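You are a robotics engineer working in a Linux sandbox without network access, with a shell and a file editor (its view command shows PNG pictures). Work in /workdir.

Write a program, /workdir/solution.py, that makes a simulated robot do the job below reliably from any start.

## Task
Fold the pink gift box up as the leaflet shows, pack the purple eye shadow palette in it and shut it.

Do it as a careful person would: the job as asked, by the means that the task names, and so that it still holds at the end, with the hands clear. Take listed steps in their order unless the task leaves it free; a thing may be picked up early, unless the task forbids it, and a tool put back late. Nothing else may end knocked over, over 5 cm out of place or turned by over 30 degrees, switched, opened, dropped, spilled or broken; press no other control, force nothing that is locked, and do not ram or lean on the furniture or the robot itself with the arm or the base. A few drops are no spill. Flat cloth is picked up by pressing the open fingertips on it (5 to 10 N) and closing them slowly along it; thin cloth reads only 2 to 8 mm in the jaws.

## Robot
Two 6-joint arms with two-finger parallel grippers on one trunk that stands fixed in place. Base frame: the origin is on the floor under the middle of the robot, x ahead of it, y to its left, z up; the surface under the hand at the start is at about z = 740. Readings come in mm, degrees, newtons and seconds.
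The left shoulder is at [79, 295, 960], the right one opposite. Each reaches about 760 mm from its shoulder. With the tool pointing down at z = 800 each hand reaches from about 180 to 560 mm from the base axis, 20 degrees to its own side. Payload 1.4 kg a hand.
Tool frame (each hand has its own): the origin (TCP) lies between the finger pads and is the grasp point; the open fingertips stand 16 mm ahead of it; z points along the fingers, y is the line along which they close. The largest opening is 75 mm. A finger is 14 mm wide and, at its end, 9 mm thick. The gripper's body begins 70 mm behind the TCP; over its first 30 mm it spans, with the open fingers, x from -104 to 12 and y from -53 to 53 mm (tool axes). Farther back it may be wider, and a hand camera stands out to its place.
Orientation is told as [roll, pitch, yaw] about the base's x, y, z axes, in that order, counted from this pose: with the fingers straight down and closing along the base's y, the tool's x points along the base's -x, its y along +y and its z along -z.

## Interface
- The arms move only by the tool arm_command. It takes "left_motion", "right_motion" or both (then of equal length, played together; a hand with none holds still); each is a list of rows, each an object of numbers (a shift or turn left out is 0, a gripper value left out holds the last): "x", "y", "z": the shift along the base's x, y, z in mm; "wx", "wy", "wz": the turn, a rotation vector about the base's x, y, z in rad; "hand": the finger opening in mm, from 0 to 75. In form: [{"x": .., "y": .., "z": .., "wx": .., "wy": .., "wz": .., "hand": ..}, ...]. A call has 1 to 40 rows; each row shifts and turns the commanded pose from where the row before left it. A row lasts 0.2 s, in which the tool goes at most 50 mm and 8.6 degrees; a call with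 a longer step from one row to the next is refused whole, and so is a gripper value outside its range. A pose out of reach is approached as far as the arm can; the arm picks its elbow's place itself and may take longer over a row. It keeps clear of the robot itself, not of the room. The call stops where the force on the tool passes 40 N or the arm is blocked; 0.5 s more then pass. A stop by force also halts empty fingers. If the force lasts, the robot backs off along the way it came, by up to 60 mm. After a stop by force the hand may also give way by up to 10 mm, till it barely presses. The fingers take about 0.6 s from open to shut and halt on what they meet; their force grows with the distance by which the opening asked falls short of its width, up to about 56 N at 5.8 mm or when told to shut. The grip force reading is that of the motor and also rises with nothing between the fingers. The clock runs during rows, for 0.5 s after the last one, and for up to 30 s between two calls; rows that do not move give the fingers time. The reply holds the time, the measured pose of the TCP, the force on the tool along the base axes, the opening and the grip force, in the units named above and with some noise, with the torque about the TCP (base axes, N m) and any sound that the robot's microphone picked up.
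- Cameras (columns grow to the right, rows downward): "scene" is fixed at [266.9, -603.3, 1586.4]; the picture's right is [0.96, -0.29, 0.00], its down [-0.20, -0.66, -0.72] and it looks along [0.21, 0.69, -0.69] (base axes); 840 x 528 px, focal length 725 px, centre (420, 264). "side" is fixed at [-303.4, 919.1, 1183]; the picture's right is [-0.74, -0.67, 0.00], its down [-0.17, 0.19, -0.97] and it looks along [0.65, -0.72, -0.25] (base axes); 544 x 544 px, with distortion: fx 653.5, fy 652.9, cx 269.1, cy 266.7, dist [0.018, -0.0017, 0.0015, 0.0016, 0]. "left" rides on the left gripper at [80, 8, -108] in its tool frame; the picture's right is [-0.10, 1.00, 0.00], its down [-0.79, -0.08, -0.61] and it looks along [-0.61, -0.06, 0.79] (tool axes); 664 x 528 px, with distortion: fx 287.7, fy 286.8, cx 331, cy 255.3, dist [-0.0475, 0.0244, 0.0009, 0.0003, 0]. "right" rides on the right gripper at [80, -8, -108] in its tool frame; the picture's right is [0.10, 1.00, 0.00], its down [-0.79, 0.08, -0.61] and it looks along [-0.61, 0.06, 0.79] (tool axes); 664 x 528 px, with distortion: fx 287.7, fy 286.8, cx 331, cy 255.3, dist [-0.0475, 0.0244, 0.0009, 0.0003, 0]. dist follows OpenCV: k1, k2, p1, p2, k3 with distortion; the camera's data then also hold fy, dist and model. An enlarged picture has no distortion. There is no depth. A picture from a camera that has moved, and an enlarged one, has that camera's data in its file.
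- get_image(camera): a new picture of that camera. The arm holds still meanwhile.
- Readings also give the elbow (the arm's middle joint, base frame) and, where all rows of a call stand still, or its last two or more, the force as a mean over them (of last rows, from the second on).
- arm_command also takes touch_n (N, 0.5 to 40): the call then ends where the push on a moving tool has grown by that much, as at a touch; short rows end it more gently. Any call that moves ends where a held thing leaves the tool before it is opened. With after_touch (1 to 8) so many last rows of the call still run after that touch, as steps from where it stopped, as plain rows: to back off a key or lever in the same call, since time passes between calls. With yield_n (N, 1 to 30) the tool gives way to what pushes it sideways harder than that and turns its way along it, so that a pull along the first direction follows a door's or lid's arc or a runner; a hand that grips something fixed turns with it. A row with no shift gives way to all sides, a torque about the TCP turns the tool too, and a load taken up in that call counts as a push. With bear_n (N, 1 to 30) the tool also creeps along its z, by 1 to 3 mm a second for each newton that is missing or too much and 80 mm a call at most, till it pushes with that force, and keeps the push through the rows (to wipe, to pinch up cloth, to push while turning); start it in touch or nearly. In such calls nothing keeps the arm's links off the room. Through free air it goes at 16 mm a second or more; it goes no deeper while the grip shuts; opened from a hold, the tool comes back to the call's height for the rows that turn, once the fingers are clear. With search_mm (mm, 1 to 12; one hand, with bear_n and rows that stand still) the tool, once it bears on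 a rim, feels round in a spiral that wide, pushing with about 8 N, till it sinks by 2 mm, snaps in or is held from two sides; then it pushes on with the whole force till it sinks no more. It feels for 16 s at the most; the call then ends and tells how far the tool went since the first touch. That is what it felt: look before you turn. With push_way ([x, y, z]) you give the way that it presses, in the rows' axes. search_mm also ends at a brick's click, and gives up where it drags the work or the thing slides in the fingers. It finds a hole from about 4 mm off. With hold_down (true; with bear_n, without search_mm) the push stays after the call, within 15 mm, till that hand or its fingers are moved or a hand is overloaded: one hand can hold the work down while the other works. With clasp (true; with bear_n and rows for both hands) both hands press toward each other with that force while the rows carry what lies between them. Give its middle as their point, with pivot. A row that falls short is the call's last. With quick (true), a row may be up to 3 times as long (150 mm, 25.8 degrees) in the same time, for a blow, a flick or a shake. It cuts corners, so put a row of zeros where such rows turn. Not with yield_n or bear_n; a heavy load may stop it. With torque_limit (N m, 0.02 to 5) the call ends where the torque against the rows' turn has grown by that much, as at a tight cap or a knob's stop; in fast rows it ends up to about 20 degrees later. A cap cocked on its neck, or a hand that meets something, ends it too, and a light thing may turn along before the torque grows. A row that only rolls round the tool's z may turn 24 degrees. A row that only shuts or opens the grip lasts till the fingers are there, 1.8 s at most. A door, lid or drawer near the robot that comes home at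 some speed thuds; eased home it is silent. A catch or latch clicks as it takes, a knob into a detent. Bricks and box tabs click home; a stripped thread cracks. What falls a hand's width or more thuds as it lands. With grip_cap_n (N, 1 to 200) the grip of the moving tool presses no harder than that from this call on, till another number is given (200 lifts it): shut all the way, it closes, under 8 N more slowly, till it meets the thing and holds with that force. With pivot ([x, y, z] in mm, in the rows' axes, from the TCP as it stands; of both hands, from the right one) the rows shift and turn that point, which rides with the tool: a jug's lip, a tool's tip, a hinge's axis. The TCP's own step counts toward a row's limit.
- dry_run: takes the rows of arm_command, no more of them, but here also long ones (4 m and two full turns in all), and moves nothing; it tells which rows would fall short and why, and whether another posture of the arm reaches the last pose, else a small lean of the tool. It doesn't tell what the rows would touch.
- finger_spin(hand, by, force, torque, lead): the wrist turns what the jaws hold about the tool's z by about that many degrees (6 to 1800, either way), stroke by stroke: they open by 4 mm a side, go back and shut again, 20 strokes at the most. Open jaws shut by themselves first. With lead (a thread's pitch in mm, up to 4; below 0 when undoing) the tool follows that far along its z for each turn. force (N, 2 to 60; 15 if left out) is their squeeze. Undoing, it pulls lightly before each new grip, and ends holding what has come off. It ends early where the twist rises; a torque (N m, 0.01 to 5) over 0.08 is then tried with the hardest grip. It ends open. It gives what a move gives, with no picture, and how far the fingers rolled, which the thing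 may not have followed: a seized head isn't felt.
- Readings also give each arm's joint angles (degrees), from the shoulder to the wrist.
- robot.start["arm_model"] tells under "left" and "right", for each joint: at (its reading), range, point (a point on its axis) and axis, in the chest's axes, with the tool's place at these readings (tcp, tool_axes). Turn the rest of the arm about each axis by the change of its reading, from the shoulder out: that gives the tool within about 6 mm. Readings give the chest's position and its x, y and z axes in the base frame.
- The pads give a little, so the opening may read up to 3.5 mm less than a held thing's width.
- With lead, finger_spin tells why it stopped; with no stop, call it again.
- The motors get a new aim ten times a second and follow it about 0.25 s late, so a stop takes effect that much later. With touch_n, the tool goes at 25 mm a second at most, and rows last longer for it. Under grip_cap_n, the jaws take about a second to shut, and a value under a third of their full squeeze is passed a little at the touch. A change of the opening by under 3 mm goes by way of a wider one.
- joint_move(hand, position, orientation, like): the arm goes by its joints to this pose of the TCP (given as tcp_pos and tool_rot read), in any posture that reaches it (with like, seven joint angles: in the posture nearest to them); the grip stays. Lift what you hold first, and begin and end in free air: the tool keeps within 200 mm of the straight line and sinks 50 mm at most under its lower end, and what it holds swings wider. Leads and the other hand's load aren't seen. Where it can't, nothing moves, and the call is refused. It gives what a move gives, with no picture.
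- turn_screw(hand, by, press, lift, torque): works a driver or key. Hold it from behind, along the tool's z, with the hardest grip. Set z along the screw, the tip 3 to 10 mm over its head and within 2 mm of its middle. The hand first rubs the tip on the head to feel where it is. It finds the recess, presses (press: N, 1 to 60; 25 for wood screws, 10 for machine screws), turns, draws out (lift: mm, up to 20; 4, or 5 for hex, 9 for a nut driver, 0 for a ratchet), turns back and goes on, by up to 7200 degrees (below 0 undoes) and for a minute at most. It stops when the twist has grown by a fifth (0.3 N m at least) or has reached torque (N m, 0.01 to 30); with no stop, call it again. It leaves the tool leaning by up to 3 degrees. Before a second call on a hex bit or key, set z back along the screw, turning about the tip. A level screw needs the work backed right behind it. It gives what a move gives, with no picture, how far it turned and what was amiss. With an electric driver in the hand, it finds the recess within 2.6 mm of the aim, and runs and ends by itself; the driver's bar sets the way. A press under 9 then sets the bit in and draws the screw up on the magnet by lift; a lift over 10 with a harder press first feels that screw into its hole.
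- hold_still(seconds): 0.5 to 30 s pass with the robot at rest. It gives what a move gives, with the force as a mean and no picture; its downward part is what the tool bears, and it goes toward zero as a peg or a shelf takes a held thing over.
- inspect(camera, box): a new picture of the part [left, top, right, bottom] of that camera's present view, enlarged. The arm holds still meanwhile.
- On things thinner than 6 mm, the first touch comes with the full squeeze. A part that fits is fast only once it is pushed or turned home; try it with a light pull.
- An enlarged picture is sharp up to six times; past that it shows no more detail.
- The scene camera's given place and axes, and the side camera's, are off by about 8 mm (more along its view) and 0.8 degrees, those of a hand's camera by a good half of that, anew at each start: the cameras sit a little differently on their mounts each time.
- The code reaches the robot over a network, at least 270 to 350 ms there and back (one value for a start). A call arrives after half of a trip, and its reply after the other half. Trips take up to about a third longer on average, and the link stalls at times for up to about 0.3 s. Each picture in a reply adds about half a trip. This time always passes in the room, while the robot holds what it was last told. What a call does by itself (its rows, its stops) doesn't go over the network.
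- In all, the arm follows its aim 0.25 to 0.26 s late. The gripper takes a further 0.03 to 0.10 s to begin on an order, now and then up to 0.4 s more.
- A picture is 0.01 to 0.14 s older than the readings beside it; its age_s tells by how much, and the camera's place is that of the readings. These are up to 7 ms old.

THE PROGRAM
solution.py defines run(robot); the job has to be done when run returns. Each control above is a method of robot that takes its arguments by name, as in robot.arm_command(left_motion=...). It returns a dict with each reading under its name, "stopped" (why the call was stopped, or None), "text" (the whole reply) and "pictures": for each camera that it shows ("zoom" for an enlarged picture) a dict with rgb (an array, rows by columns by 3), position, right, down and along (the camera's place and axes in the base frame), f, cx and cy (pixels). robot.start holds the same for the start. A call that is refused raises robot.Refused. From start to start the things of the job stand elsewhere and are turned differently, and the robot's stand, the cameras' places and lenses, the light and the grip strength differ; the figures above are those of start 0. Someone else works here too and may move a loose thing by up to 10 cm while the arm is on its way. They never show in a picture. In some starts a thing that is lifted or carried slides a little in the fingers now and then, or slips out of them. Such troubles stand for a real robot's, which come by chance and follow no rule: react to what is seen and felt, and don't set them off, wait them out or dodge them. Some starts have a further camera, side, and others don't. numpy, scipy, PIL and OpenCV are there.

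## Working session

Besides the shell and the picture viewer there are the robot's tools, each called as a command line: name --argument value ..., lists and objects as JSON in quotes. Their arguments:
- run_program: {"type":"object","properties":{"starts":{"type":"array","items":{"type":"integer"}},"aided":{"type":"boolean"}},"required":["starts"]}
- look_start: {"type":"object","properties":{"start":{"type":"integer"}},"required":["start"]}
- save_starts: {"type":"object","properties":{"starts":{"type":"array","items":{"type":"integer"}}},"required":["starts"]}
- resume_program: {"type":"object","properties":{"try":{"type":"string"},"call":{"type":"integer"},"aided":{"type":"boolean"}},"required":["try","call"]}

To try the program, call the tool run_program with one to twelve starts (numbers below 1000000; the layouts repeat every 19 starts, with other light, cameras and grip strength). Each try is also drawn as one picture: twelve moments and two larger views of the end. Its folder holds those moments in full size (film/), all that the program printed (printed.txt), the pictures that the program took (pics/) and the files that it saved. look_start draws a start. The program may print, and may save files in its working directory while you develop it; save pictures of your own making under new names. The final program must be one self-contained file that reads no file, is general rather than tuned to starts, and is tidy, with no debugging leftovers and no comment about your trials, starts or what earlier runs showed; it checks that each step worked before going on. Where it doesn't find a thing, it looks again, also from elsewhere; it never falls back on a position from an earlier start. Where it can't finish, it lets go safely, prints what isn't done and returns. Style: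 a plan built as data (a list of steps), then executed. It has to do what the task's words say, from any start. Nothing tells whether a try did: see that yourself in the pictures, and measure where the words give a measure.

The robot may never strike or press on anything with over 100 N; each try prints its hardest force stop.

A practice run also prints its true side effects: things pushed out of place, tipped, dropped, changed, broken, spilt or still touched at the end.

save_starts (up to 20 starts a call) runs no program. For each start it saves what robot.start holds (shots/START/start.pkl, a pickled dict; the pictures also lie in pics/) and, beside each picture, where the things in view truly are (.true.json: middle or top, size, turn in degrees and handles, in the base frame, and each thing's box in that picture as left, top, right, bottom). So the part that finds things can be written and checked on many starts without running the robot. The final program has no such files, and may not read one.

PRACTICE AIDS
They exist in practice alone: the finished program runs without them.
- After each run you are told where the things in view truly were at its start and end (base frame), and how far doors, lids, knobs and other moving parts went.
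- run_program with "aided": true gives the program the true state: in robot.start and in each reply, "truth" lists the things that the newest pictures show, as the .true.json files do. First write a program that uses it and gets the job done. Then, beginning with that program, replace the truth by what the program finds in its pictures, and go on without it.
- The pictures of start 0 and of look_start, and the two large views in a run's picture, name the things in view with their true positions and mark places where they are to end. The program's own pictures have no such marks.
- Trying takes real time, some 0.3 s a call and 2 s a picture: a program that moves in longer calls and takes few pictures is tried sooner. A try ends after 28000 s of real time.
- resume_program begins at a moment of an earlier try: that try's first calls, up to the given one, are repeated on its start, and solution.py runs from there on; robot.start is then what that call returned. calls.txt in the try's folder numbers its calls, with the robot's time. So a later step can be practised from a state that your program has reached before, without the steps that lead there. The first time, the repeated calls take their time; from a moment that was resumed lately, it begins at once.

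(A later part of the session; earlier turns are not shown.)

```bash
cd /workdir; cat see.py; cat dev.py; cat build.py
```

```text
from track import *

FINGER_ENDS = np.array([(x, y, 0) for x in (-7, 7) for y in (-8, 8)])
ZOOM = {"left": (370, 294), "right": (265, 211)}
PICTURE = vec(664, 528)


class Eyes:
    """What is known of the box and the palette, and the ways to find it out."""

    def __init__(self, body):
        self.robot, self.arms = body.robot, body.arms
        self.box = self.palette = self.room = None
        self.angles, self.moved = dict.fromkeys(HINGES, 0.0), set()
        self.fix = {hand: np.eye(4) for hand in HANDS}
        self.shots, self.touches = [], []

    def base(self):
        return flat(self.box)

    def middle(self):
        return apply(self.base(), MIDDLE)[:2]

    def curl(self):
        """How far the inner wall is turned against the front wall."""
        return self.angles["top"] + self.angles["inner"]

    def palette_in_box(self):
        return self.angles["back"] > 30 and np.linalg.norm((self.palette - self.box)[:2]) < 55

    def camera(self, hand):
        return self.arms[hand].pose() @ self.arms[hand].camera()

    def view(self, camera):
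        view = View(self.robot.get_image(camera=camera)["pictures"][camera])
        if camera in HANDS:
            view.pose = self.camera(camera)
        return view

    def close_view(self, hand):
        """An enlarged picture of the box from a hand's camera."""
        lens, size, pose = self.robot.start["pictures"][hand], vec(*ZOOM[hand]), self.camera(hand)
        P = apply(inv(pose) @ self.base(), (CORNERS @ frames(self.angles).transpose(0, 2, 1))[..., :3].reshape(-1, 3))
        uv = lens["f"] * P[:, :2] / np.maximum(P[:, 2:], 1) + (lens["cx"], lens["cy"])
        corner = np.clip((uv.min(0) + uv.max(0) - size) / 2, 0, PICTURE - size).round()
        box = [int(side) for side in np.r_[corner, corner + size]]
        view = View(self.robot.inspect(camera=hand, box=box)["pictures"]["zoom"])
        view.pose = pose @ self.fix[hand]
        return view

    def find_blank(self, cameras=("scene", "left", "right")):
        """Finds the flat blank anywhere on the table."""
        found = []
        for camera in cameras:
            found += search_table([self.view(camera)], self.angles)
            if found[-1][0] > 0.9:
                break
        score, place = max(found, key=first)
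        if score > 0.7:
            self.box = place
        return score > 0.7

    def find_box(self):
        """Follows the box from where it was; failing that, searches the table for it."""
        views = [self.close_view(hand) for hand in HANDS]
        fits = [track(views, self.box, self.angles, self.moved)]
        self.show("fit", views, fits[0])
        if fits[0][0] < 0.92:
            fits.append(track(views, fits[0][1], self.angles, HINGES))
        if max(map(first, fits)) < 0.88:
            wide = [self.view(hand) for hand in HANDS]
            guesses = [track(wide, place, self.angles, self.moved) for _, place in search_table(wide, self.angles, 3)]
            known, self.box = self.box, max(guesses, key=first)[1]
            fits.append(track([self.close_view(hand) for hand in HANDS], self.box, self.angles, self.moved))
            self.box = known
        quality, place, angles = max(fits, key=first)
        if quality > 0.75:
            self.box, self.angles, self.moved = vec(*place[:2], wrap(place[2])), angles, set()
        return quality > 0.75

    def find_palette(self):
        """Finds the palette in the box or on the table, and notes where the table is free."""
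        for camera in ("right", "scene", "left"):
            table = TableView(self.view(camera))
            in_box = camera == "right" and self.angles["back"] > 30 and table.palette_share(self.box) > 0.25
            place = self.box.copy() if in_box else table.find_palette(self.palette)
            if place is not None:
                self.palette, self.room = place, table.room(place)
                return True
        return False

    def room_for(self, place):
        """How much room the palette, and the hand that holds it, would have at a place."""
        distances = []
        for plan, half in zip(self.room, (PALETTE[:2] + (0, 8), (100, 40))):
            x, y = np.int32((rim_of(place, half) - AREA[:2]) / CELL).T
            distances.append(plan[y.clip(0, plan.shape[0] - 1), x.clip(0, plan.shape[1] - 1)].min())
        return min(distances[0], 10 + 2 * distances[1])

    def finger_room(self, place):
        """How far the box's standing parts stay from open fingers that take the palette at a place."""
        P = np.einsum("nij,nj->ni", (inv(flat(place)) @ self.base() @ frames(self.angles))[RIM_PANEL], RIM)
        return (np.abs(P[P[:, 2] > 8, :2]) - (50, 52)).max(1).min(initial=99)

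    def survey(self, hand, view):
        """Measures the hand camera's pose over the flat blank and keeps it for the calibration."""
        arm, place = self.arms[hand], slide([view], self.box, self.angles)[1]
        correction, covariance = align(view, place, (15.0, 4.0), (40, 30, 15, 8, 4, 3))
        if correction is not None:
            weight = np.linalg.inv(np.linalg.cholesky(covariance + np.diag(np.repeat((0.5, 0.15), 3) ** 2)))
            self.shots.append((hand, arm.q.copy(), arm.levers(arm.q)[1], inv(flat(place)) @ view.pose @ correction, weight))

    def calibrate(self):
        """Fits the errors of both arms to the surveyed camera poses and the touches; returns what each still misses."""
        arms, guess = self.arms, self.box

        def split(x):
            return {h: CAL_MEAN + CAL_SPREAD * part for h, part in zip(HANDS, np.split(x[3:], 2))}, guess + x[:3] * (20, 20, 5)

        def misses(x):
            cal, box = split(x)
            seen = [weight @ untwist(inv(flat(box) @ pose) @ arms[h].true_pose(q, load, cal[h]) @ arms[h].camera(cal[h]))
                    for h, q, load, pose, weight in self.shots]
            felt = [[2 * (apply(arms[h].true_pose(q, load, cal[h]), FINGER_ENDS)[:, 2].min() - TABLE - CARD)]
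                    for h, q, load in self.touches]
            return seen + felt

        start = np.concatenate([np.zeros(3)] + [(arms[h].cal - CAL_MEAN) / CAL_SPREAD for h in HANDS])
        x = least_squares(lambda x: np.concatenate(misses(x) + [x]), start, max_nfev=6).x
        cal, self.box = split(x)
        for hand in HANDS:
            arms[hand].recalibrate(cal[hand])
        return np.array([np.linalg.norm(miss) for miss in misses(x)])

    def fix_cameras(self):
        """Takes out what error is left of the resting cameras' poses."""
        for hand in HANDS:
            correction = align(self.close_view(hand), self.box, (1.0, 0.3), (15, 8, 4, 3))[0]
            if correction is not None:
                self.fix[hand] = self.fix[hand] @ correction

    def show(self, *a): pass
from job import *
import pickle,time
np.set_printoptions(suppress=True,precision=1,linewidth=170)
SHORT={'pink gift box':'box','purple eye shadow palette':'pal','left side':'sideL','right side':'sideR','left front ear':'fearL','right front ear':'fearR','left back ear':'bearL','right back ear':'bearR','front wall':'front','wall top':'top','inner wall':'inner','back wall':'back','lid':'lid','lid flap':'flap','left lid wing':'wingL','right lid wing':'wingR','folded lilac t-shirt':'shirt'}
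class Spy:
    """wraps the robot and keeps the newest truth"""
    def __init__(s,robot): s._r=robot; s.start=robot.start; s.Refused=robot.Refused; s.T={}; s.clock=0; s.calls=0; s.states={}; s.log={}; s.job=None; s.looks=[]; s.pics=[]; s.note(robot.start)
    def note(s,r):
        s.clock=r.get('clock',s.clock)
        for t in r.get('truth',[])[::-1]:
            n=SHORT.get(t['name']) or SHORT.get(t['name'].replace('pink gift box ',''))
            if n: s.T[n]=dict(t,at=s.clock)
    def __getattr__(s,n):
        def f(**k):
            r=getattr(s._r,n)(**k); s.note(r); s.calls+=1; s.log[s.calls]=(n,{a:b for a,b in r.items() if a not in('pictures','truth')},{m:t['now'] for m,t in s.T.items() if 'now' in t and t['at']==s.clock})
            extra=[l[:130] for l in r['text'].split('\n') if l and not l.startswith(('left_','right_','chest','clock')) and 'joints allow' not in l and 'stops so far' not in l and 'held thing' not in l] if n=='arm_command' else 0
            if extra: say('   NOTE',s.calls,extra)
            return r
        return f
    def snap(s):
        j=s.job; s.states[s.calls]=pickle.dumps(({h:j.arms[h].__dict__ for h in HANDS},{k:v for k,v in j.eyes.__dict__.items() if k not in('body','robot','arms','views')},s.T,{k:v for k,v in j.__dict__.items() if k not in('body','eyes','arms')},j.body.clicks))
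    def box(s,n='box'): b=s.T[n]; return vec(*b['centre'][:2],b['yaw'])
    def ang(s,*ns): return ' '.join('%s=%s%s'%(n,s.T[n]['now'] if n in s.T else None,'' if n in s.T and s.T[n]['at']==s.clock else '?') for n in ns)
LINES=[]
def say(*a): LINES.append(' '.join(map(str,a))); (ECHO and print(*a))
ECHO=False
def unflat(T): return vec(T[0,3],T[1,3],heading(T[:2,0]))
def pack(v): return (cv2.imencode('.jpg',v.rgb,[1,94,cv2.IMWRITE_JPEG_SAMPLING_FACTOR,cv2.IMWRITE_JPEG_SAMPLING_FACTOR_444])[1],v.f,v.c,v.pose)
class Watch(Eyes):
    """the real eyes, with a record of what they saw"""
    W=np.eye(4)
    def calibrate(s):
        r=super().calibrate()
        if 'box' in s.robot.T: s.W=flat(s.box)@inv(flat(s.robot.box()))
        return r
    def true(s,n='box'): return unflat(s.W@flat(s.robot.box(n))) if n in s.robot.T else np.full(3,np.nan)
    def record(s,kind,views,**k):
        r=s.robot; r.looks.append(dict(kind=kind,call=r.calls,views=[pack(v) for v in views],box=s.true(),palette=s.true('pal'),angles={n:r.T[n]['now'] for n in HINGES if n in r.T},before=(s.box,dict(s.angles)),moved=set(s.moved),**k))
    def view(s,camera):
        v=super().view(camera)
        if not s.__dict__.get('surveying'): s.record(camera,[v])
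        return v
    def show(s,tag,views,fit):
        s.record('fit',views,fit=fit); r=s.robot; q,place,angles=fit; t={n:r.T[n]['now'] for n in HINGES if n in r.T}
        d=place-s.true(); d[2]=wrap(d[2])
        bad=['%s %.0f/%.0f'%(n,angles[n],t.get(n,np.nan)) for n in HINGES if n in s.moved or abs(angles[n]-t.get(n,angles[n]))>6]
        say('   FIT',r.calls,'t=%d'%r.clock,'q %.2f'%q,place.round(),'err',d.round(1),', '.join(bad))
class Dev(Job):
    aborts=(); offset=0; drops=()
    def travel(s,hand,T,opening=None,height=None):
        if height and s.drops and s.eyes.angles['back']>10:
            d,s.drops=s.drops[0],s.drops[1:]; B=s.eyes.base()
            super().travel(hand,B@shift(d[0],d[1])@rz(d[2])@inv(B)@T,opening,height)
            s.go(hand,Way(s.arms[hand].goal,opening=66,time=.6),cap=200); s.go(hand,Way(shift(z=30)@s.arms[hand].goal)); s.go(hand,Way(s.arms[hand].goal,opening=0,time=.8))
            r=s.body.robot; say('DROP',d,'->',unflat(inv(flat(r.box()))@flat(r.box('pal'))).round(),r.T['pal']['centre'][2]); raise Trouble('drop')
        super().travel(hand,T,opening,height)
    def lid_pusher(s,hand,opening):
        push=super().lid_pusher(hand,opening); d=shift(*s.hinge('back')[:3,0]*s.offset*(opening>0))
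        def f(*a,**k): w=push(*a,**k); w.T=d@w.T; return w
        return f
    def measure_arms(s):
        s.eyes.surveying=True
        try: super().measure_arms()
        finally: s.eyes.surveying=False
    def look(s,palette=False):
        super().look(palette); e=s.eyes
        if not s.measured: say('   BLANK',e.box.round(),'err',(e.box-e.true()).round())
        if palette: say('   PAL',e.palette.round(),'true',e.true('pal').round(),s.body.robot.T.get('pal',{}).get('centre',[0]*3)[2])
    def show(s,tag,hand=None,H=None,*names):
        r=s.body.robot
        if tag=='LOOK': return r.snap()
        if tag=='left':
            seen=TableView(s.eyes.view('right'),s.eyes.angles['back']>30).find_palette(s.eyes.box); return say('   LEFT',r.calls,None if seen is None else seen.round(),'true',s.eyes.true('pal').round(),r.T['pal']['centre'][2])
        if isinstance(hand,str) and hand=='lid':
            B=s.eyes.W@flat(r.box()); H1=B@shift(0,56.6,FACE)@rz(90); tilt=lambda h:heading(-(H1[:3,:3].T@s.arms[h].pose()[:3,2])[::-2])
            say('  ',r.calls,tag,*['%s %s t%.0f F%s'%(h[0],(inv(H1)@s.arms[h].pose())[:3,3].round(),tilt(h),(H[:3,:3].T@s.arms[h].force()).round()) for h in HANDS],r.ang('back','lid','flap'),'slid',unflat(inv(H)@H1)[[0,2]].round(),'z',r.T['box']['centre'][2],'pal',unflat(inv(flat(r.box()))@flat(r.box('pal')))[:2].round())
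            if s.aborts and s.aborts[0]==tag: s.aborts=s.aborts[1:]; s.offset=0; raise Trouble('practice abort')
            return
        if not(isinstance(hand,str) and hand in HANDS): return say(r.calls,tag,hand,*([H,*names] if H is not None else []))
        a=s.arms[hand]; T=inv(H)@a.pose()
        say('  ',r.calls,tag,T[:3,3].round(),'tilt %.0f'%np.degrees(np.arcsin(T[0,2])),'F',(H[:3,:3].T@a.force()).round(),'w %.1f g %.0f'%(a.width,s.body.reply[hand+'_grasp_force']),r.ang(*names+(('top','front') if 'inner' in names else ())).replace('fear','f').replace('side','s'))
def session(f,eyes_class=None):
    def run(robot):
        robot=Spy(robot); body=Body(robot); eyes=(eyes_class or Watch)(body); robot.job=job=Dev(body,eyes)
        if robot.start['clock']>0:
            name,call=open('/workdir/resume.txt').read().split(); robot.calls=int(call)
            robot.states={k:v for k,v in pickle.load(open('/workdir/runs/%s/states.pkl'%name,'rb')).items() if k<=robot.calls}
            a,e,T,j,body.clicks=pickle.loads(robot.states[robot.calls]); eyes.__dict__.update(e); job.__dict__.update(j); robot.T={**T,**robot.T}
            robot.start=dict(robot.start,pictures=pickle.load(open('/workdir/runs/%s/lens.pkl'%name,'rb')))
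            for h in HANDS:
                arm=body.arms[h]; q=arm.q.copy(); arm.__dict__.update(a[h])
                if np.abs(q-arm.q).max()>.5: say('replay differs',h,q-arm.q); arm.read(robot.start); arm.resync()
        pickle.dump({h:{k:v for k,v in p.items() if k!='rgb'} for h,p in robot.start['pictures'].items()},open('lens.pkl','wb'))
        try: f(job)
        except Trouble as e: print('TROUBLE',e)
        except Exception:
            import traceback; print(traceback.format_exc()[-900:])
        finally:
            for n,x in(('states',robot.states),('log',robot.log),('looks',robot.looks)): pickle.dump(x,open(n+'.pkl','wb'))
            open('say.txt','w').write('\n'.join(LINES)+'\n')
    return run
"""Joins the modules into one file: python build.py [target]"""
import re,sys,ast
HEAD='''"""Folds the pink gift box, packs the purple eye shadow palette in it and shuts it.

The work is the list of steps in PLAN, at the end of this file. Each step is tried till the
hands' cameras show that it is done. Lengths are in mm, angles in degrees, forces in newtons;
a pose is a 4 x 4 matrix, a place is (x, y, heading) on the table.
"""
'''
TITLES={'core':None,'vis':'The box and how it looks in a picture','track':'Finding the box and the palette in pictures','see':'Looking','hands':'Moving the hands','skills':'Folding and packing','job':'The plan'}
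out=HEAD
for name,title in TITLES.items():
    lines=[l for l in open('/workdir/%s.py'%name).read().split('\n') if not re.match(r'from \w+ import \*|\s*(self|job)\.show\(|\s*def show\(',l)]
    text='\n'.join(lines).strip('\n')
    out+=(text if title is None else '\n\n\n# ---- %s ----\n\n'%title+text)
out=re.sub(r'\n{4,}','\n\n\n',out)+'\n'
ast.parse(out); assert '.show(' not in out
open(sys.argv[1] if len(sys.argv)>1 else '/workdir/solution.py','w').write(out)
print(len(out.split('\n')),'lines')
```

```bash
cd /workdir; cat core.py
```

```text
from collections import namedtuple
from contextlib import suppress
from itertools import product

import cv2
import numpy as np
from scipy.optimize import least_squares
from scipy.spatial.transform import Rotation

HANDS = ("left", "right")
TABLE = 740.0
CENTRE = np.array([350.0, 145.0])


def vec(*a):
    return np.array(a, float)


def first(items):
    return items[0]


def sind(deg):
    return np.sin(np.radians(deg))


def cosd(deg):
    return np.cos(np.radians(deg))


def wrap(deg):
    return (deg + 180) % 360 - 180


def ramp(value, low, high):
    return np.clip((value - low) / (high - low), 0, 1)


def shift(x=0.0, y=0.0, z=0.0):
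    T = np.eye(4)
    T[:3, 3] = x, y, z
    return T


def _turn(i, j, deg):
    T = np.eye(4)
    c, s = np.cos(np.radians(deg)), np.sin(np.radians(deg))
    T[i, i], T[i, j], T[j, i], T[j, j] = c, -s, s, c
    return T


def rx(deg):
    return _turn(1, 2, deg)


def ry(deg):
    return _turn(2, 0, deg)


def rz(deg):
    return _turn(0, 1, deg)


def twist(x):
    """Pose from a shift (mm) and a rotation vector (degrees)."""
    T = shift(*x[:3])
    T[:3, :3] = cv2.Rodrigues(np.radians(np.array(x[3:6], float)))[0]
    return T


def untwist(T):
    return np.r_[T[:3, 3], np.degrees(Rotation.from_matrix(T[:3, :3]).as_rotvec())]


def inv(T):
    I = np.eye(4)
    I[:3, :3] = T[:3, :3].T
    I[:3, 3] = -T[:3, :3].T @ T[:3, 3]
    return I


def apply(T, P):
    return np.asarray(P, float) @ T[:3, :3].T + T[:3, 3]


def gap(A, B):
    """Shift and turn, in the common outer frame, that lead from pose A to pose B."""
    return np.r_[B[:3, 3] - A[:3, 3], untwist(B @ inv(A))[3:]]


def blend(A, B, u):
    d = gap(A, B) * u
    T = twist(np.r_[0, 0, 0, d[3:]]) @ A
    T[:3, 3] = A[:3, 3] + d[:3]
    return T


def flat(p):
    """Pose on the table from (x, y, heading)."""
    return shift(p[0], p[1], TABLE) @ rz(p[2])


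def heading(v):
    return np.degrees(np.arctan2(v[1], v[0]))


DOWN = ry(180)
TIP = shift(z=16)
PRESS = vec(0, 0, -1, 0, 0, 0)
LINKS = (20.0, 264.0, 252.2, 74.0)
ELBOW_BEND = 13.76
WRIST_TO_TIP = shift(44, 0, 166.3) @ TIP
Q_LOW, Q_HIGH = vec(-148, -88, 18, -88, -88, -118), vec(148, 118, 175, 88, 88, 118)
HAND_BALLS = np.array([(-44, 0, -140, 72), (-26, 0, -70, 50)])
STAND = (170, 895)
STIFFNESS = np.radians(vec(80, 80, 80, 10, 10, 10))
STICTION = vec(0.1, 0.3, 0.2, 0.2, 0.15, 0.15)
CAL_MEAN = np.r_[np.zeros(18), 0.05, 0.05, 0.15, 0.5, 0.5, 0.5, 0]
CAL_SPREAD = np.r_[2, 2, 2, 4, 3, 4, 4, 4, 7, .5, .5, .5, 10, 10, 5, 1, 1, .5, .01, .08, .1, .2, .2, .01, 3]


class Arm:
    def __init__(self, hand, start):
        self.hand, self.sign = hand, (-1 if hand == "left" else 1)
        self.root = shift(60, -300 * self.sign, 960)
        self.cal = CAL_MEAN.copy()
        along, right = vec(-0.609, 0.06 * self.sign, 0.791), vec(0.0975 * self.sign, 0.995, 0)
        along /= np.linalg.norm(along)
        right -= along * (right @ along)
        right /= np.linalg.norm(right)
        self.mount = shift(80, -8 * self.sign, -124)
        self.mount[:3, :3] = np.array([right, np.cross(along, right), along]).T
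        self.read(start)
        self.aim_q = self.q.copy()
        self.bias = np.zeros(6)
        self.drag = np.zeros(6)
        self.goal, self.push = self.pose(), np.zeros(6)
        self.opening, self.lost = self.width, False

    def read(self, reply):
        h, j = self.hand, reply[self.hand + "_joint angles"]
        self.q = vec(self.sign * j[0], j[1], j[3], j[4], self.sign * (j[5] - 90), self.sign * j[6])
        r = reply[h + "_tool_rot"]
        q = self.solve(shift(*reply[h + "_tcp_pos"]) @ rz(r[2]) @ ry(r[1]) @ rx(r[0]) @ DOWN @ TIP)
        if q is not None and np.abs(q - self.q).max() < 0.5:
            self.q = (self.q + q) / 2
        self.width = reply[h + "_grip_width"]

    def resync(self):
        self.aim_q, self.drag = self.q.copy(), np.zeros(6)
        self.goal, self.push, self.opening, self.lost = self.pose(), np.zeros(6), -9, True

    def recalibrate(self, cal):
        q = self.plan(self.goal, self.push)[0]
        self.cal = cal
        self.goal = self.true_pose(q, self.levers(q)[1])

    def chain(self, q):
        steps = (rz(q[0]), shift(LINKS[0]) @ ry(q[1]), shift(z=LINKS[1]) @ ry(q[2] - ELBOW_BEND),
                 shift(z=LINKS[2]) @ ry(q[3] + ELBOW_BEND), shift(z=LINKS[3]) @ rx(q[4]), rz(q[5]), WRIST_TO_TIP)
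        frames = [self.root]
        for step in steps:
            frames.append(frames[-1] @ step)
        return np.array(frames[1:])

    def solve(self, T):
        w = (inv(self.root) @ T @ inv(WRIST_TO_TIP))[:3, 3]
        bearing = heading(w)
        M = (rz(-bearing) @ T)[:3, :3]
        pitch = np.arctan2(M[0, 2], M[2, 2]) % (2 * np.pi)
        r, z = np.hypot(w[0], w[1]) - LINKS[0] - LINKS[3] * np.sin(pitch), w[2] - LINKS[3] * np.cos(pitch)
        c = (r * r + z * z - LINKS[1] ** 2 - LINKS[2] ** 2) / (2 * LINKS[1] * LINKS[2])
        if abs(c) > 1:
            return None
        elbow = np.arccos(c)
        shoulder = np.arctan2(r, z) - np.arctan2(LINKS[2] * np.sin(elbow), LINKS[1] + LINKS[2] * c)
        q = np.degrees(vec(0, shoulder, elbow, pitch - shoulder - elbow, -np.arcsin(M[1, 2]), np.arctan2(M[1, 0], M[1, 1])))
        return q + vec(bearing, 0, ELBOW_BEND, -ELBOW_BEND, 0, 0)

    def levers(self, q):
        """Joint torques (N m) for each newton at the fingertips, and those of the arm's weight."""
        C = self.chain(q)
        P, axes = C[:, :3, 3], C[np.arange(6), :3, [2, 1, 1, 1, 0, 2]]
        centres = np.array([(P[1] + P[2]) / 2, (P[2] + P[3]) / 2, (P[3] + P[4]) / 2, P[4], P[4] + 70 * axes[5]])
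        weights = -9.81 * np.triu(np.ones((6, 6)))[:, 1:] * vec(1.2, 1.0, 0.45, 0.4, 0.6)
        arm = (weights[:, :, None] * (centres[None] - P[:6, None])).sum(1)
        return np.c_[np.cross(axes, P[6] - P[:6]), axes] / 1000, (axes[:, 0] * arm[:, 1] - axes[:, 1] * arm[:, 0]) / 1000

    def _slip(self, cal):
        return self.root @ twist(cal[12:18]) @ inv(self.root)

    def true_pose(self, q, torque, cal=None):
        cal = self.cal if cal is None else cal
        return self._slip(cal) @ self.chain(q + cal[:6] + cal[18:24] * torque)[6] @ shift(z=cal[24])

    def pose(self):
        return self.true_pose(self.q, self.strain())

    def strain(self):
        return self.levers(self.q)[1] - self.load()

    def load(self):
        """Joint torques with which the arm pushes on things."""
        lag = self.aim_q - self.bias - self.q
        return (lag - np.clip(lag, -STICTION, STICTION)) * STIFFNESS

    def camera(self, cal=None):
        cal = self.cal if cal is None else cal
        return shift(z=-cal[24]) @ self.mount @ twist(cal[6:12])

    def plan(self, T, push):
        """Motor angles at which the fingertips truly are at T, and the aim that makes them push so."""
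        q = self.solve(inv(self._slip(self.cal)) @ T @ shift(z=-self.cal[24]))
        if q is None:
            return None, None
        J, weight = self.levers(q)
        q = q - self.cal[:6] - self.cal[18:24] * (weight - J @ push)
        return q, q + J @ push / STIFFNESS

    def margin(self, T, push=np.zeros(6)):
        q = self.plan(T, push)[1]
        if q is None:
            return -99
        x, _, z = apply(T, HAND_BALLS[:, :3]).T
        room = np.hypot(np.maximum(x - STAND[0], 0), np.maximum(z - STAND[1], 0)) - HAND_BALLS[:, 3]
        x, _, z = apply(T, self.mount[:3, 3])
        return min((q - Q_LOW).min(), (Q_HIGH - q).min(), room.min() + 4, max(x - 160, z - 960))

    def row(self, before, after):
        d = gap(self.chain(before)[6] @ inv(TIP), self.chain(after)[6] @ inv(TIP))
        return dict(zip(("x", "y", "z", "wx", "wy", "wz"), map(float, np.r_[d[:3], np.radians(d[3:])])))

    def force(self):
        """Push of the fingertips, from how far the joints lag behind their aim."""
        J = self.levers(self.q)[0][:, :3]
        w = 1 / (STICTION * STIFFNESS + 0.03)
        return np.linalg.lstsq(J * w[:, None], (self.aim_q - self.bias - self.q) * STIFFNESS * w, rcond=None)[0]

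    def wrench(self):
        return np.linalg.solve(self.levers(self.q)[0], (self.aim_q - self.bias - self.q) * STIFFNESS)


class Trouble(Exception):
    pass


class Way:
    """A way point of the fingertips."""
    def __init__(self, T, push=(0, 0, 0), opening=None, speed=60, at=None, moment=(0, 0, 0), time=0):
        lever = np.zeros(3) if at is None else at - T[:3, 3]
        self.push = np.array(push, float) if len(push) == 6 else np.r_[push, np.cross(lever, push) + moment]
        self.T, self.opening, self.speed, self.time = T, opening, speed, time


class Body:
    def __init__(self, robot):
        self.robot = robot
        self.arms = {h: Arm(h, robot.start) for h in HANDS}
        self.reply = robot.start
        self.clicks = 0

    def take(self, reply):
        self.reply = reply
        self.clicks += str(reply.get("heard")).count("click")
        for arm in self.arms.values():
            arm.read(reply)

    def _track(self, arm, ways):
        out, T, push, opening = [], arm.goal, arm.push, None
        for way in ways:
            d = gap(T, way.T)
            n = int(np.ceil(max(1, np.linalg.norm(d[:3]) / (0.2 * way.speed), np.linalg.norm(d[3:]) / min(7, 0.07 * way.speed),
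                                np.linalg.norm((way.push - push)[:3]) / 2.5, way.time / 0.2) - 1e-6))
            for u in np.arange(1, n + 1) / n:
                width = way.opening if opening is None or way.opening is None else opening + u * (way.opening - opening)
                out.append((blend(T, way.T, u), push + u * (way.push - push), width))
            T, push, opening = way.T, way.push, way.opening
        return out

    def _rows(self, arm, track):
        rows, states = [], []
        last_q, aim, drag, opening = arm.plan(arm.goal, arm.push)[0], arm.aim_q, arm.drag, arm.opening
        for T, push, width in track:
            q, want = arm.plan(T, push)
            if q is None or (want < Q_LOW - 2).any() or (want > Q_HIGH - 1).any():
                raise Trouble("the %s arm cannot reach %s" % (arm.hand, T[:3, 3].round()))
            drag = np.clip(drag + (q - last_q), -STICTION, STICTION)
            want = want + drag + arm.bias
            row = arm.row(aim, want)
            if width is not None and (abs(width - opening) >= 3 or (width in (0, 75) and width != opening)):
                row["hand"] = opening = float(np.clip(width, 0, 75))
            rows.append(row)
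            states.append((T, push, opening, want, drag))
            last_q, aim = q, want
        return rows, states

    def move(self, cap=None, **ways):
        options = {} if cap is None else {"grip_cap_n": cap}
        tracks = {h: self._track(self.arms[h], w) for h, w in ways.items()}
        n = max(map(len, tracks.values()))
        plans = {h: self._rows(self.arms[h], t + t[-1:] * (n - len(t))) for h, t in tracks.items()}
        for i in range(0, n, 40):
            self.take(self.robot.arm_command(**{h + "_motion": rows[i:i + 40] for h, (rows, _) in plans.items()}, **options))
            for h, (_, states) in plans.items():
                arm = self.arms[h]
                arm.goal, arm.push, arm.opening, arm.aim_q, arm.drag = states[min(i + 40, n) - 1]
            if self.reply["stopped"] or "short" in self.reply["text"]:
                for h in plans:
                    self.arms[h].resync()
                return False
        return True

    def allows(self, hand, ways):
        """Whether the arm can pass these way points without meeting the robot itself."""
        arm = self.arms[hand]
        aims = [arm.aim_q] + [arm.plan(way.T, way.push)[1] for way in ways]
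        if any(q is None for q in aims):
            return False
        return "short" not in self.robot.dry_run(**{hand + "_motion": list(map(arm.row, aims, aims[1:]))[:40]})["text"]

    def wait(self, seconds):
        self.take(self.robot.hold_still(seconds=seconds))

    def free(self, cap=None, **ways):
        """A move that ends in free air, where the readings show what the motors aim at."""
        done = self.move(cap, **ways)
        for h in ways:
            arm = self.arms[h]
            if done and arm.lost:
                arm.aim_q, arm.lost = arm.q + arm.drag + arm.bias, False
                arm.goal = arm.pose()
        return done

    def settle(self, hand, within=1.0, tries=3):
        """In free air: bring the fingertips to their goal in spite of the joints' friction."""
        arm = self.arms[hand]
        for _ in range(tries):
            if np.linalg.norm(gap(arm.pose(), arm.goal)[:3]) < within:
                break
            miss = arm.plan(arm.goal, arm.push)[0] - arm.q
            keep, arm.bias = arm.bias, arm.bias + miss
            self.move(**{hand: [Way(arm.goal, arm.push)]})
            arm.bias = keep
```

```bash
cd /workdir; cat /tmp/ro.py; for n in 050 054 055 057; do python /tmp/ro.py $n; done 2>&1 | cut -c1-220
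```

```text
import glob,os,re,sys
def g(l,k):
    m=re.search(k+r'=(-?[\d.]+)',l); return float(m[1]) if m else float('nan')
def pos(l): return [float(x) for x in re.search(r'\[(.*?)\]',l)[1].split()]
for d in sorted(glob.glob('/workdir/runs/0[4-9]*_start*')):
    if not os.path.exists(d+'/say.txt') or int(os.path.basename(d)[:3])<int(sys.argv[1]): continue
    L=open(d+'/say.txt').read().split('\n')
    if not any("FIT" in l for l in L): continue
    i=[k for k,l in enumerate(L) if 'step roll' in l]
    if not i: continue
    bent=[l for l in L[:i[0]] if re.search(r' bent \d+',l)][-1]; pin=[l for l in L[:i[0]] if ' pinch ' in l][-1]
    up=[l for l in L[:i[0]] if ' up [' in l][-1]
    mx=max(g(l,'inner') for l in L[:i[0]] if 'inner=' in l)
    seg=L[i[0]:i[1] if len(i)>1 else i[0]+15]
    cu=[l for l in seg if ' curl ' in l]; cl=[l for l in seg if 'clinch' in l]
    err=re.search(r'err \[(.*?)\]',[l for l in L[:i[0]] if 'FIT' in l][-1])[1].split()
    f=lambda l:'%3.0f %3.0f %2.0f'%(g(l,'inner'),g(l,'top'),g(l,'front'))
    if len(cu)<3: print(os.path.basename(d),'short'); continue
    print(os.path.basename(d)[1:].replace('_start','/').ljust(6),'e %4.1f'%float(err[1]),'mx%3.0f'%mx,'nip',f(bent),'| s%2.0f'%min(g(cu[0],'sL'),g(cu[0],'sR')),f(cu[0]),'|',f(cu[1]),'%4.0f%3.0f'%tuple(pos(cu[1])[::2]),'e%3.0f/%3.0f'%(g(cu[1],'fL'),g(cu[1],'fR')),'F',re.search(r'F \[(.*?)\]',cu[1])[1].split()[2].rjust(4),'|',f(cu[2]),'|',f(cl[0]),'|',f(cl[-1]),'n',len(i))
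50/58  e  0.7 mx 36 nip   9  93 25 | s77  16  58 82 |  26  66 91  -18 41 e105/110 F -12. |  52  97 89 |  82  80 88 | 100  79 89 n 2
50/60  e  0.6 mx 43 nip  12  89 25 | s75  20  52 85 |  34  61 91  -15 41 e101/110 F -13. |  55  97 91 |  93  73 88 | 102  77 90 n 2
50/62  e  1.5 mx 46 nip  10  97 21 | s78  21  55 82 |  32  61 92  -16 40 e105/106 F -10. |  60  95 89 |  82  80 88 |  98  81 89 n 2
50/64  e  2.1 mx 28 nip  28  89 19 | s74  16  57 83 |  26  65 90  -17 42 e 97/112 F -12. |  53  97 89 | 106  71 90 |  98  80 89 n 2
50/65  e  2.5 mx 49 nip  42  70 17 | s78  39  44 84 |  56  42 92  -15 42 e103/103 F -14. |  73  76 90 |  98  67 89 | 107  67 90 n 14
50/67  e  1.1 mx 43 nip   5  98 25 | s78  17  56 86 |  29  66 91  -15 41 e105/107 F -13. |  54  98 89 |  78  85 89 | 100  78 89 n 2
50/68  e  0.5 mx 29 nip   8  94 25 | s76  11  56 85 |  24  79 88  -12 36 e 96/100 F -10. |  52  96 89 |  82  80 88 |  98  81 89 n 2
50/70  e -0.2 mx 25 nip   6  95 25 | s75  10  56 86 |  19  67 92  -16 43 e107/112 F -15. |  23  84 90 |  75  86 90 |  98  81 89 n 2
50/71  e  1.6 mx 37 nip  12  90 25 | s76  16  51 87 |  30  64 91  -14 40 e103/107 F -12. |  55  97 91 | 106  71 90 | 106  70 90 n 8
50/72  e  1.2 mx 39 nip   3  99 24 | s77  11  60 86 |  22  73 91  -16 40 e104/110 F -13. |  53  98 89 |  81  81 88 |  95  84 89 n 2
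50/74  e  0.3 mx 40 nip  11  91 26 | s76  17  51 85 |  38  97 88   -8 22 e 90/ 90 F  -6. |  55  98 89 |  76  86 89 | 101  77 90 n 2
50/75  e  0.0 mx 38 nip  11  92 24 | s76  17  54 86 |  30  72 91  -16 37 e101/106 F -12. |  54  96 91 |  83  79 88 | 100  79 89 n 2
54/103 e  2.2 mx 44 nip   8  95 24 | s77  15  52 91 |  32  62 91  -16 41 e104/108 F -13. |  52  97 89 | 105  71 89 | 101  78 90 n 2
54/108 e  1.6 mx 32 nip   8  95 25 | s76  14  51 89 |  27  64 91  -15 41 e103/109 F -12. |  50  97 88 | 106  71 90 | 104  75 90 n 2
54/114 e  1.4 mx 41 nip   8  94 24 | s77  17  55 84 |  29  66 91  -17 41 e101/107 F -13. |  55  98 89 |  82  80 88 |  98  81 89 n 14
54/116 e  1.8 mx 36 nip  10  93 26 | s77  15  54 87 |  32  72 91  -14 36 e 96/101 F -11. |  55  98 89 |  78  82 88 |  98  81 89 n 2
54/117 e  1.0 mx 32 nip  10  93 24 | s76  13  57 85 |  24  68 91  -14 40 e104/110 F -13. |  53  97 91 |  80  81 88 | 102  77 90 n 2
54/118 e  2.2 mx 25 nip   3 101 22 | s77   9  59 87 |  19  69 92  -14 42 e109/111 F -12. |  27  89 89 |  76  85 88 |  99  80 89 n 2
54/119 e  1.5 mx 25 nip   4  98 25 | s77  10  59 86 |  19  73 91  -14 40 e107/108 F -12. |  54  98 88 |  80  81 88 |  98  81 89 n 2
54/120 e  1.2 mx 44 nip  12  99 21 | s78  20  55 80 |  40  63 88  -14 37 e 93/ 98 F -10. |  54  98 88 |  76  87 89 | 104  71 89 n 4
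55/121 e  2.7 mx 43 nip   8  96 24 | s78  15  56 88 |  38  64 91  -16 36 e 96/103 F -11. |  52  96 90 | 104  71 89 | 101  78 90 n 2
55/123 e  2.3 mx 43 nip   8  96 23 | s76  18  53 84 |  35  72 90  -14 35 e 95/102 F -10. |  52  96 91 | 106  71 90 | 106  71 90 n 6
55/124 e  1.9 mx 44 nip   1 103 23 | s77  12  60 86 |  23  66 92  -15 41 e113/112 F -13. |  24  75 92 |  70  88 88 | 101  77 90 n 2
55/125 e  1.3 mx 42 nip  18  91 15 | s78  19  55 83 |  34  64 91  -15 39 e103/104 F -13. |  52  96 90 |  79  85 88 | 102  77 90 n 2
55/126 e -1.0 mx 35 nip   7  97 24 | s77  15  58 81 |  28  71 88  -17 39 e 98/103 F -12. |  55  97 89 |  79  84 89 |  98  81 89 n 2
55/128 e  1.8 mx 32 nip   5  98 24 | s77  13  57 85 |  23  69 91  -14 40 e106/109 F -12. |  54  98 88 |  83  79 88 | 106  71 90 n 4
55/129 e  2.0 mx 43 nip   7  96 24 | s77  18  53 84 |  32  62 91  -15 39 e102/106 F -12. |  54  98 89 |  79  82 88 |  99  80 89 n 2
55/131 e  0.5 mx 27 nip   2 101 25 | s76  10  59 86 |  20  83 90  -15 35 e 97/104 F -11. |  55  98 88 |  78  85 89 | 102  77 90 n 2
57/152 e  1.1 mx 29 nip   4 100 24 | s77  11  57 88 |  22  72 91  -15 39 e108/109 F -13. |  54  98 88 |  80  84 89 |  97  82 89 n 2
57/154 e -0.6 mx 41 nip   4 100 22 | s78  15  62 82 |  24  69 91  -18 40 e108/111 F -13. |  52  97 89 |  78  85 89 |  97  82 89 n 2
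57/155 e  0.9 mx 41 nip  11  93 25 | s77  18  54 84 |  31  63 91  -14 40 e103/107 F -12. |  54  98 89 |  78  85 88 |  97  82 89 n 2
57/156 e  0.6 mx 40 nip   9  93 26 | s76  17  53 86 |  32  68 91  -16 38 e102/106 F -11. |  55  97 88 | 104  71 89 | 106  70 90 n 4
57/161 e  2.4 mx 39 nip   7 100 22 | s77  16  54 87 |  38  98 88   -6 22 e 90/ 90 F  -7. |  65  85 88 |  75  88 88 |  97  82 89 n 2
57/165 e  0.3 mx 38 nip  11  94 26 | s78  16  55 90 |  33  67 91  -16 38 e103/104 F -12. |  53  97 89 | 106  71 89 |  99  80 89 n 2
57/168 e  0.8 mx 44 nip  10  93 25 | s77  19  54 85 |  34  64 91  -15 39 e 97/105 F -12. | 107  41 88 | 110  53 89 | 112  62 90 n 18
57/170 e  2.5 mx 29 nip   9  93 26 | s77  12  58 86 |  20  73 91  -14 40 e107/110 F -13. |  55  98 89 |  80  84 89 | 102  77 90 n 2
54/103 e  2.2 mx 44 nip   8  95 24 | s77  15  52 91 |  32  62 91  -16 41 e104/108 F -13. |  52  97 89 | 105  71 89 | 101  78 90 n 2
54/108 e  1.6 mx 32 nip   8  95 25 | s76  14  51 89 |  27  64 91  -15 41 e103/109 F -12. |  50  97 88 | 106  71 90 | 104  75 90 n 2
54/114 e  1.4 mx 41 nip   8  94 24 | s77  17  55 84 |  29  66 91  -17 41 e101/107 F -13. |  55  98 89 |  82  80 88 |  98  81 89 n 14
54/116 e  1.8 mx 36 nip  10  93 26 | s77  15  54 87 |  32  72 91  -14 36 e 96/101 F -11. |  55  98 89 |  78  82 88 |  98  81 89 n 2
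54/117 e  1.0 mx 32 nip  10  93 24 | s76  13  57 85 |  24  68 91  -14 40 e104/110 F -13. |  53  97 91 |  80  81 88 | 102  77 90 n 2
54/118 e  2.2 mx 25 nip   3 101 22 | s77   9  59 87 |  19  69 92  -14 42 e109/111 F -12. |  27  89 89 |  76  85 88 |  99  80 89 n 2
54/119 e  1.5 mx 25 nip   4  98 25 | s77  10  59 86 |  19  73 91  -14 40 e107/108 F -12. |  54  98 88 |  80  81 88 |  98  81 89 n 2
54/120 e  1.2 mx 44 nip  12  99 21 | s78  20  55 80 |  40  63 88  -14 37 e 93/ 98 F -10. |  54  98 88 |  76  87 89 | 104  71 89 n 4
55/121 e  2.7 mx 43 nip   8  96 24 | s78  15  56 88 |  38  64 91  -16 36 e 96/103 F -11. |  52  96 90 | 104  71 89 | 101  78 90 n 2
55/123 e  2.3 mx 43 nip   8  96 23 | s76  18  53 84 |  35  72 90  -14 35 e 95/102 F -10. |  52  96 91 | 106  71 90 | 106  71 90 n 6
55/124 e  1.9 mx 44 nip   1 103 23 | s77  12  60 86 |  23  66 92  -15 41 e113/112 F -13. |  24  75 92 |  70  88 88 | 101  77 90 n 2
55/125 e  1.3 mx 42 nip  18  91 15 | s78  19  55 83 |  34  64 91  -15 39 e103/104 F -13. |  52  96 90 |  79  85 88 | 102  77 90 n 2
55/126 e -1.0 mx 35 nip   7  97 24 | s77  15  58 81 |  28  71 88  -17 39 e 98/103 F -12. |  55  97 89 |  79  84 89 |  98  81 89 n 2
55/128 e  1.8 mx 32 nip   5  98 24 | s77  13  57 85 |  23  69 91  -14 40 e106/109 F -12. |  54  98 88 |  83  79 88 | 106  71 90 n 4
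55/129 e  2.0 mx 43 nip   7  96 24 | s77  18  53 84 |  32  62 91  -15 39 e102/106 F -12. |  54  98 89 |  79  82 88 |  99  80 89 n 2
55/131 e  0.5 mx 27 nip   2 101 25 | s76  10  59 86 |  20  83 90  -15 35 e 97/104 F -11. |  55  98 88 |  78  85 89 | 102  77 90 n 2
57/152 e  1.1 mx 29 nip   4 100 24 | s77  11  57 88 |  22  72 91  -15 39 e108/109 F -13. |  54  98 88 |  80  84 89 |  97  82 89 n 2
57/154 e -0.6 mx 41 nip   4 100 22 | s78  15  62 82 |  24  69 91  -18 40 e108/111 F -13. |  52  97 89 |  78  85 89 |  97  82 89 n 2
57/155 e  0.9 mx 41 nip  11  93 25 | s77  18  54 84 |  31  63 91  -14 40 e103/107 F -12. |  54  98 89 |  78  85 88 |  97  82 89 n 2
57/156 e  0.6 mx 40 nip   9  93 26 | s76  17  53 86 |  32  68 91  -16 38 e102/106 F -11. |  55  97 88 | 104  71 89 | 106  70 90 n 4
57/161 e  2.4 mx 39 nip   7 100 22 | s77  16  54 87 |  38  98 88   -6 22 e 90/ 90 F  -7. |  65  85 88 |  75  88 88 |  97  82 89 n 2
57/165 e  0.3 mx 38 nip  11  94 26 | s78  16  55 90 |  33  67 91  -16 38 e103/104 F -12. |  53  97 89 | 106  71 89 |  99  80 89 n 2
57/168 e  0.8 mx 44 nip  10  93 25 | s77  19  54 85 |  34  64 91  -15 39 e 97/105 F -12. | 107  41 88 | 110  53 89 | 112  62 90 n 18
57/170 e  2.5 mx 29 nip   9  93 26 | s77  12  58 86 |  20  73 91  -14 40 e107/110 F -13. |  55  98 89 |  80  84 89 | 102  77 90 n 2
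55/121 e  2.7 mx 43 nip   8  96 24 | s78  15  56 88 |  38  64 91  -16 36 e 96/103 F -11. |  52  96 90 | 104  71 89 | 101  78 90 n 2
55/123 e  2.3 mx 43 nip   8  96 23 | s76  18  53 84 |  35  72 90  -14 35 e 95/102 F -10. |  52  96 91 | 106  71 90 | 106  71 90 n 6
55/124 e  1.9 mx 44 nip   1 103 23 | s77  12  60 86 |  23  66 92  -15 41 e113/112 F -13. |  24  75 92 |  70  88 88 | 101  77 90 n 2
55/125 e  1.3 mx 42 nip  18  91 15 | s78  19  55 83 |  34  64 91  -15 39 e103/104 F -13. |  52  96 90 |  79  85 88 | 102  77 90 n 2
55/126 e -1.0 mx 35 nip   7  97 24 | s77  15  58 81 |  28  71 88  -17 39 e 98/103 F -12. |  55  97 89 |  79  84 89 |  98  81 89 n 2
55/128 e  1.8 mx 32 nip   5  98 24 | s77  13  57 85 |  23  69 91  -14 40 e106/109 F -12. |  54  98 88 |  83  79 88 | 106  71 90 n 4
55/129 e  2.0 mx 43 nip   7  96 24 | s77  18  53 84 |  32  62 91  -15 39 e102/106 F -12. |  54  98 89 |  79  82 88 |  99  80 89 n 2
55/131 e  0.5 mx 27 nip   2 101 25 | s76  10  59 86 |  20  83 90  -15 35 e 97/104 F -11. |  55  98 88 |  78  85 89 | 102  77 90 n 2
57/152 e  1.1 mx 29 nip   4 100 24 | s77  11  57 88 |  22  72 91  -15 39 e108/109 F -13. |  54  98 88 |  80  84 89 |  97  82 89 n 2
57/154 e -0.6 mx 41 nip   4 100 22 | s78  15  62 82 |  24  69 91  -18 40 e108/111 F -13. |  52  97 89 |  78  85 89 |  97  82 89 n 2
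57/155 e  0.9 mx 41 nip  11  93 25 | s77  18  54 84 |  31  63 91  -14 40 e103/107 F -12. |  54  98 89 |  78  85 88 |  97  82 89 n 2
57/156 e  0.6 mx 40 nip   9  93 26 | s76  17  53 86 |  32  68 91  -16 38 e102/106 F -11. |  55  97 88 | 104  71 89 | 106  70 90 n 4
57/161 e  2.4 mx 39 nip   7 100 22 | s77  16  54 87 |  38  98 88   -6 22 e 90/ 90 F  -7. |  65  85 88 |  75  88 88 |  97  82 89 n 2
57/165 e  0.3 mx 38 nip  11  94 26 | s78  16  55 90 |  33  67 91  -16 38 e103/104 F -12. |  53  97 89 | 106  71 89 |  99  80 89 n 2
57/168 e  0.8 mx 44 nip  10  93 25 | s77  19  54 85 |  34  64 91  -15 39 e 97/105 F -12. | 107  41 88 | 110  53 89 | 112  62 90 n 18
57/170 e  2.5 mx 29 nip   9  93 26 | s77  12  58 86 |  20  73 91  -14 40 e107/110 F -13. |  55  98 89 |  80  84 89 | 102  77 90 n 2
57/152 e  1.1 mx 29 nip   4 100 24 | s77  11  57 88 |  22  72 91  -15 39 e108/109 F -13. |  54  98 88 |  80  84 89 |  97  82 89 n 2
57/154 e -0.6 mx 41 nip   4 100 22 | s78  15  62 82 |  24  69 91  -18 40 e108/111 F -13. |  52  97 89 |  78  85 89 |  97  82 89 n 2
57/155 e  0.9 mx 41 nip  11  93 25 | s77  18  54 84 |  31  63 91  -14 40 e103/107 F -12. |  54  98 89 |  78  85 88 |  97  82 89 n 2
57/156 e  0.6 mx 40 nip   9  93 26 | s76  17  53 86 |  32  68 91  -16 38 e102/106 F -11. |  55  97 88 | 104  71 89 | 106  70 90 n 4
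57/161 e  2.4 mx 39 nip   7 100 22 | s77  16  54 87 |  38  98 88   -6 22 e 90/ 90 F  -7. |  65  85 88 |  75  88 88 |  97  82 89 n 2
57/165 e  0.3 mx 38 nip  11  94 26 | s78  16  55 90 |  33  67 91  -16 38 e103/104 F -12. |  53  97 89 | 106  71 89 |  99  80 89 n 2
57/168 e  0.8 mx 44 nip  10  93 25 | s77  19  54 85 |  34  64 91  -15 39 e 97/105 F -12. | 107  41 88 | 110  53 89 | 112  62 90 n 18
57/170 e  2.5 mx 29 nip   9  93 26 | s77  12  58 86 |  20  73 91  -14 40 e107/110 F -13. |  55  98 89 |  80  84 89 | 102  77 90 n 2
```

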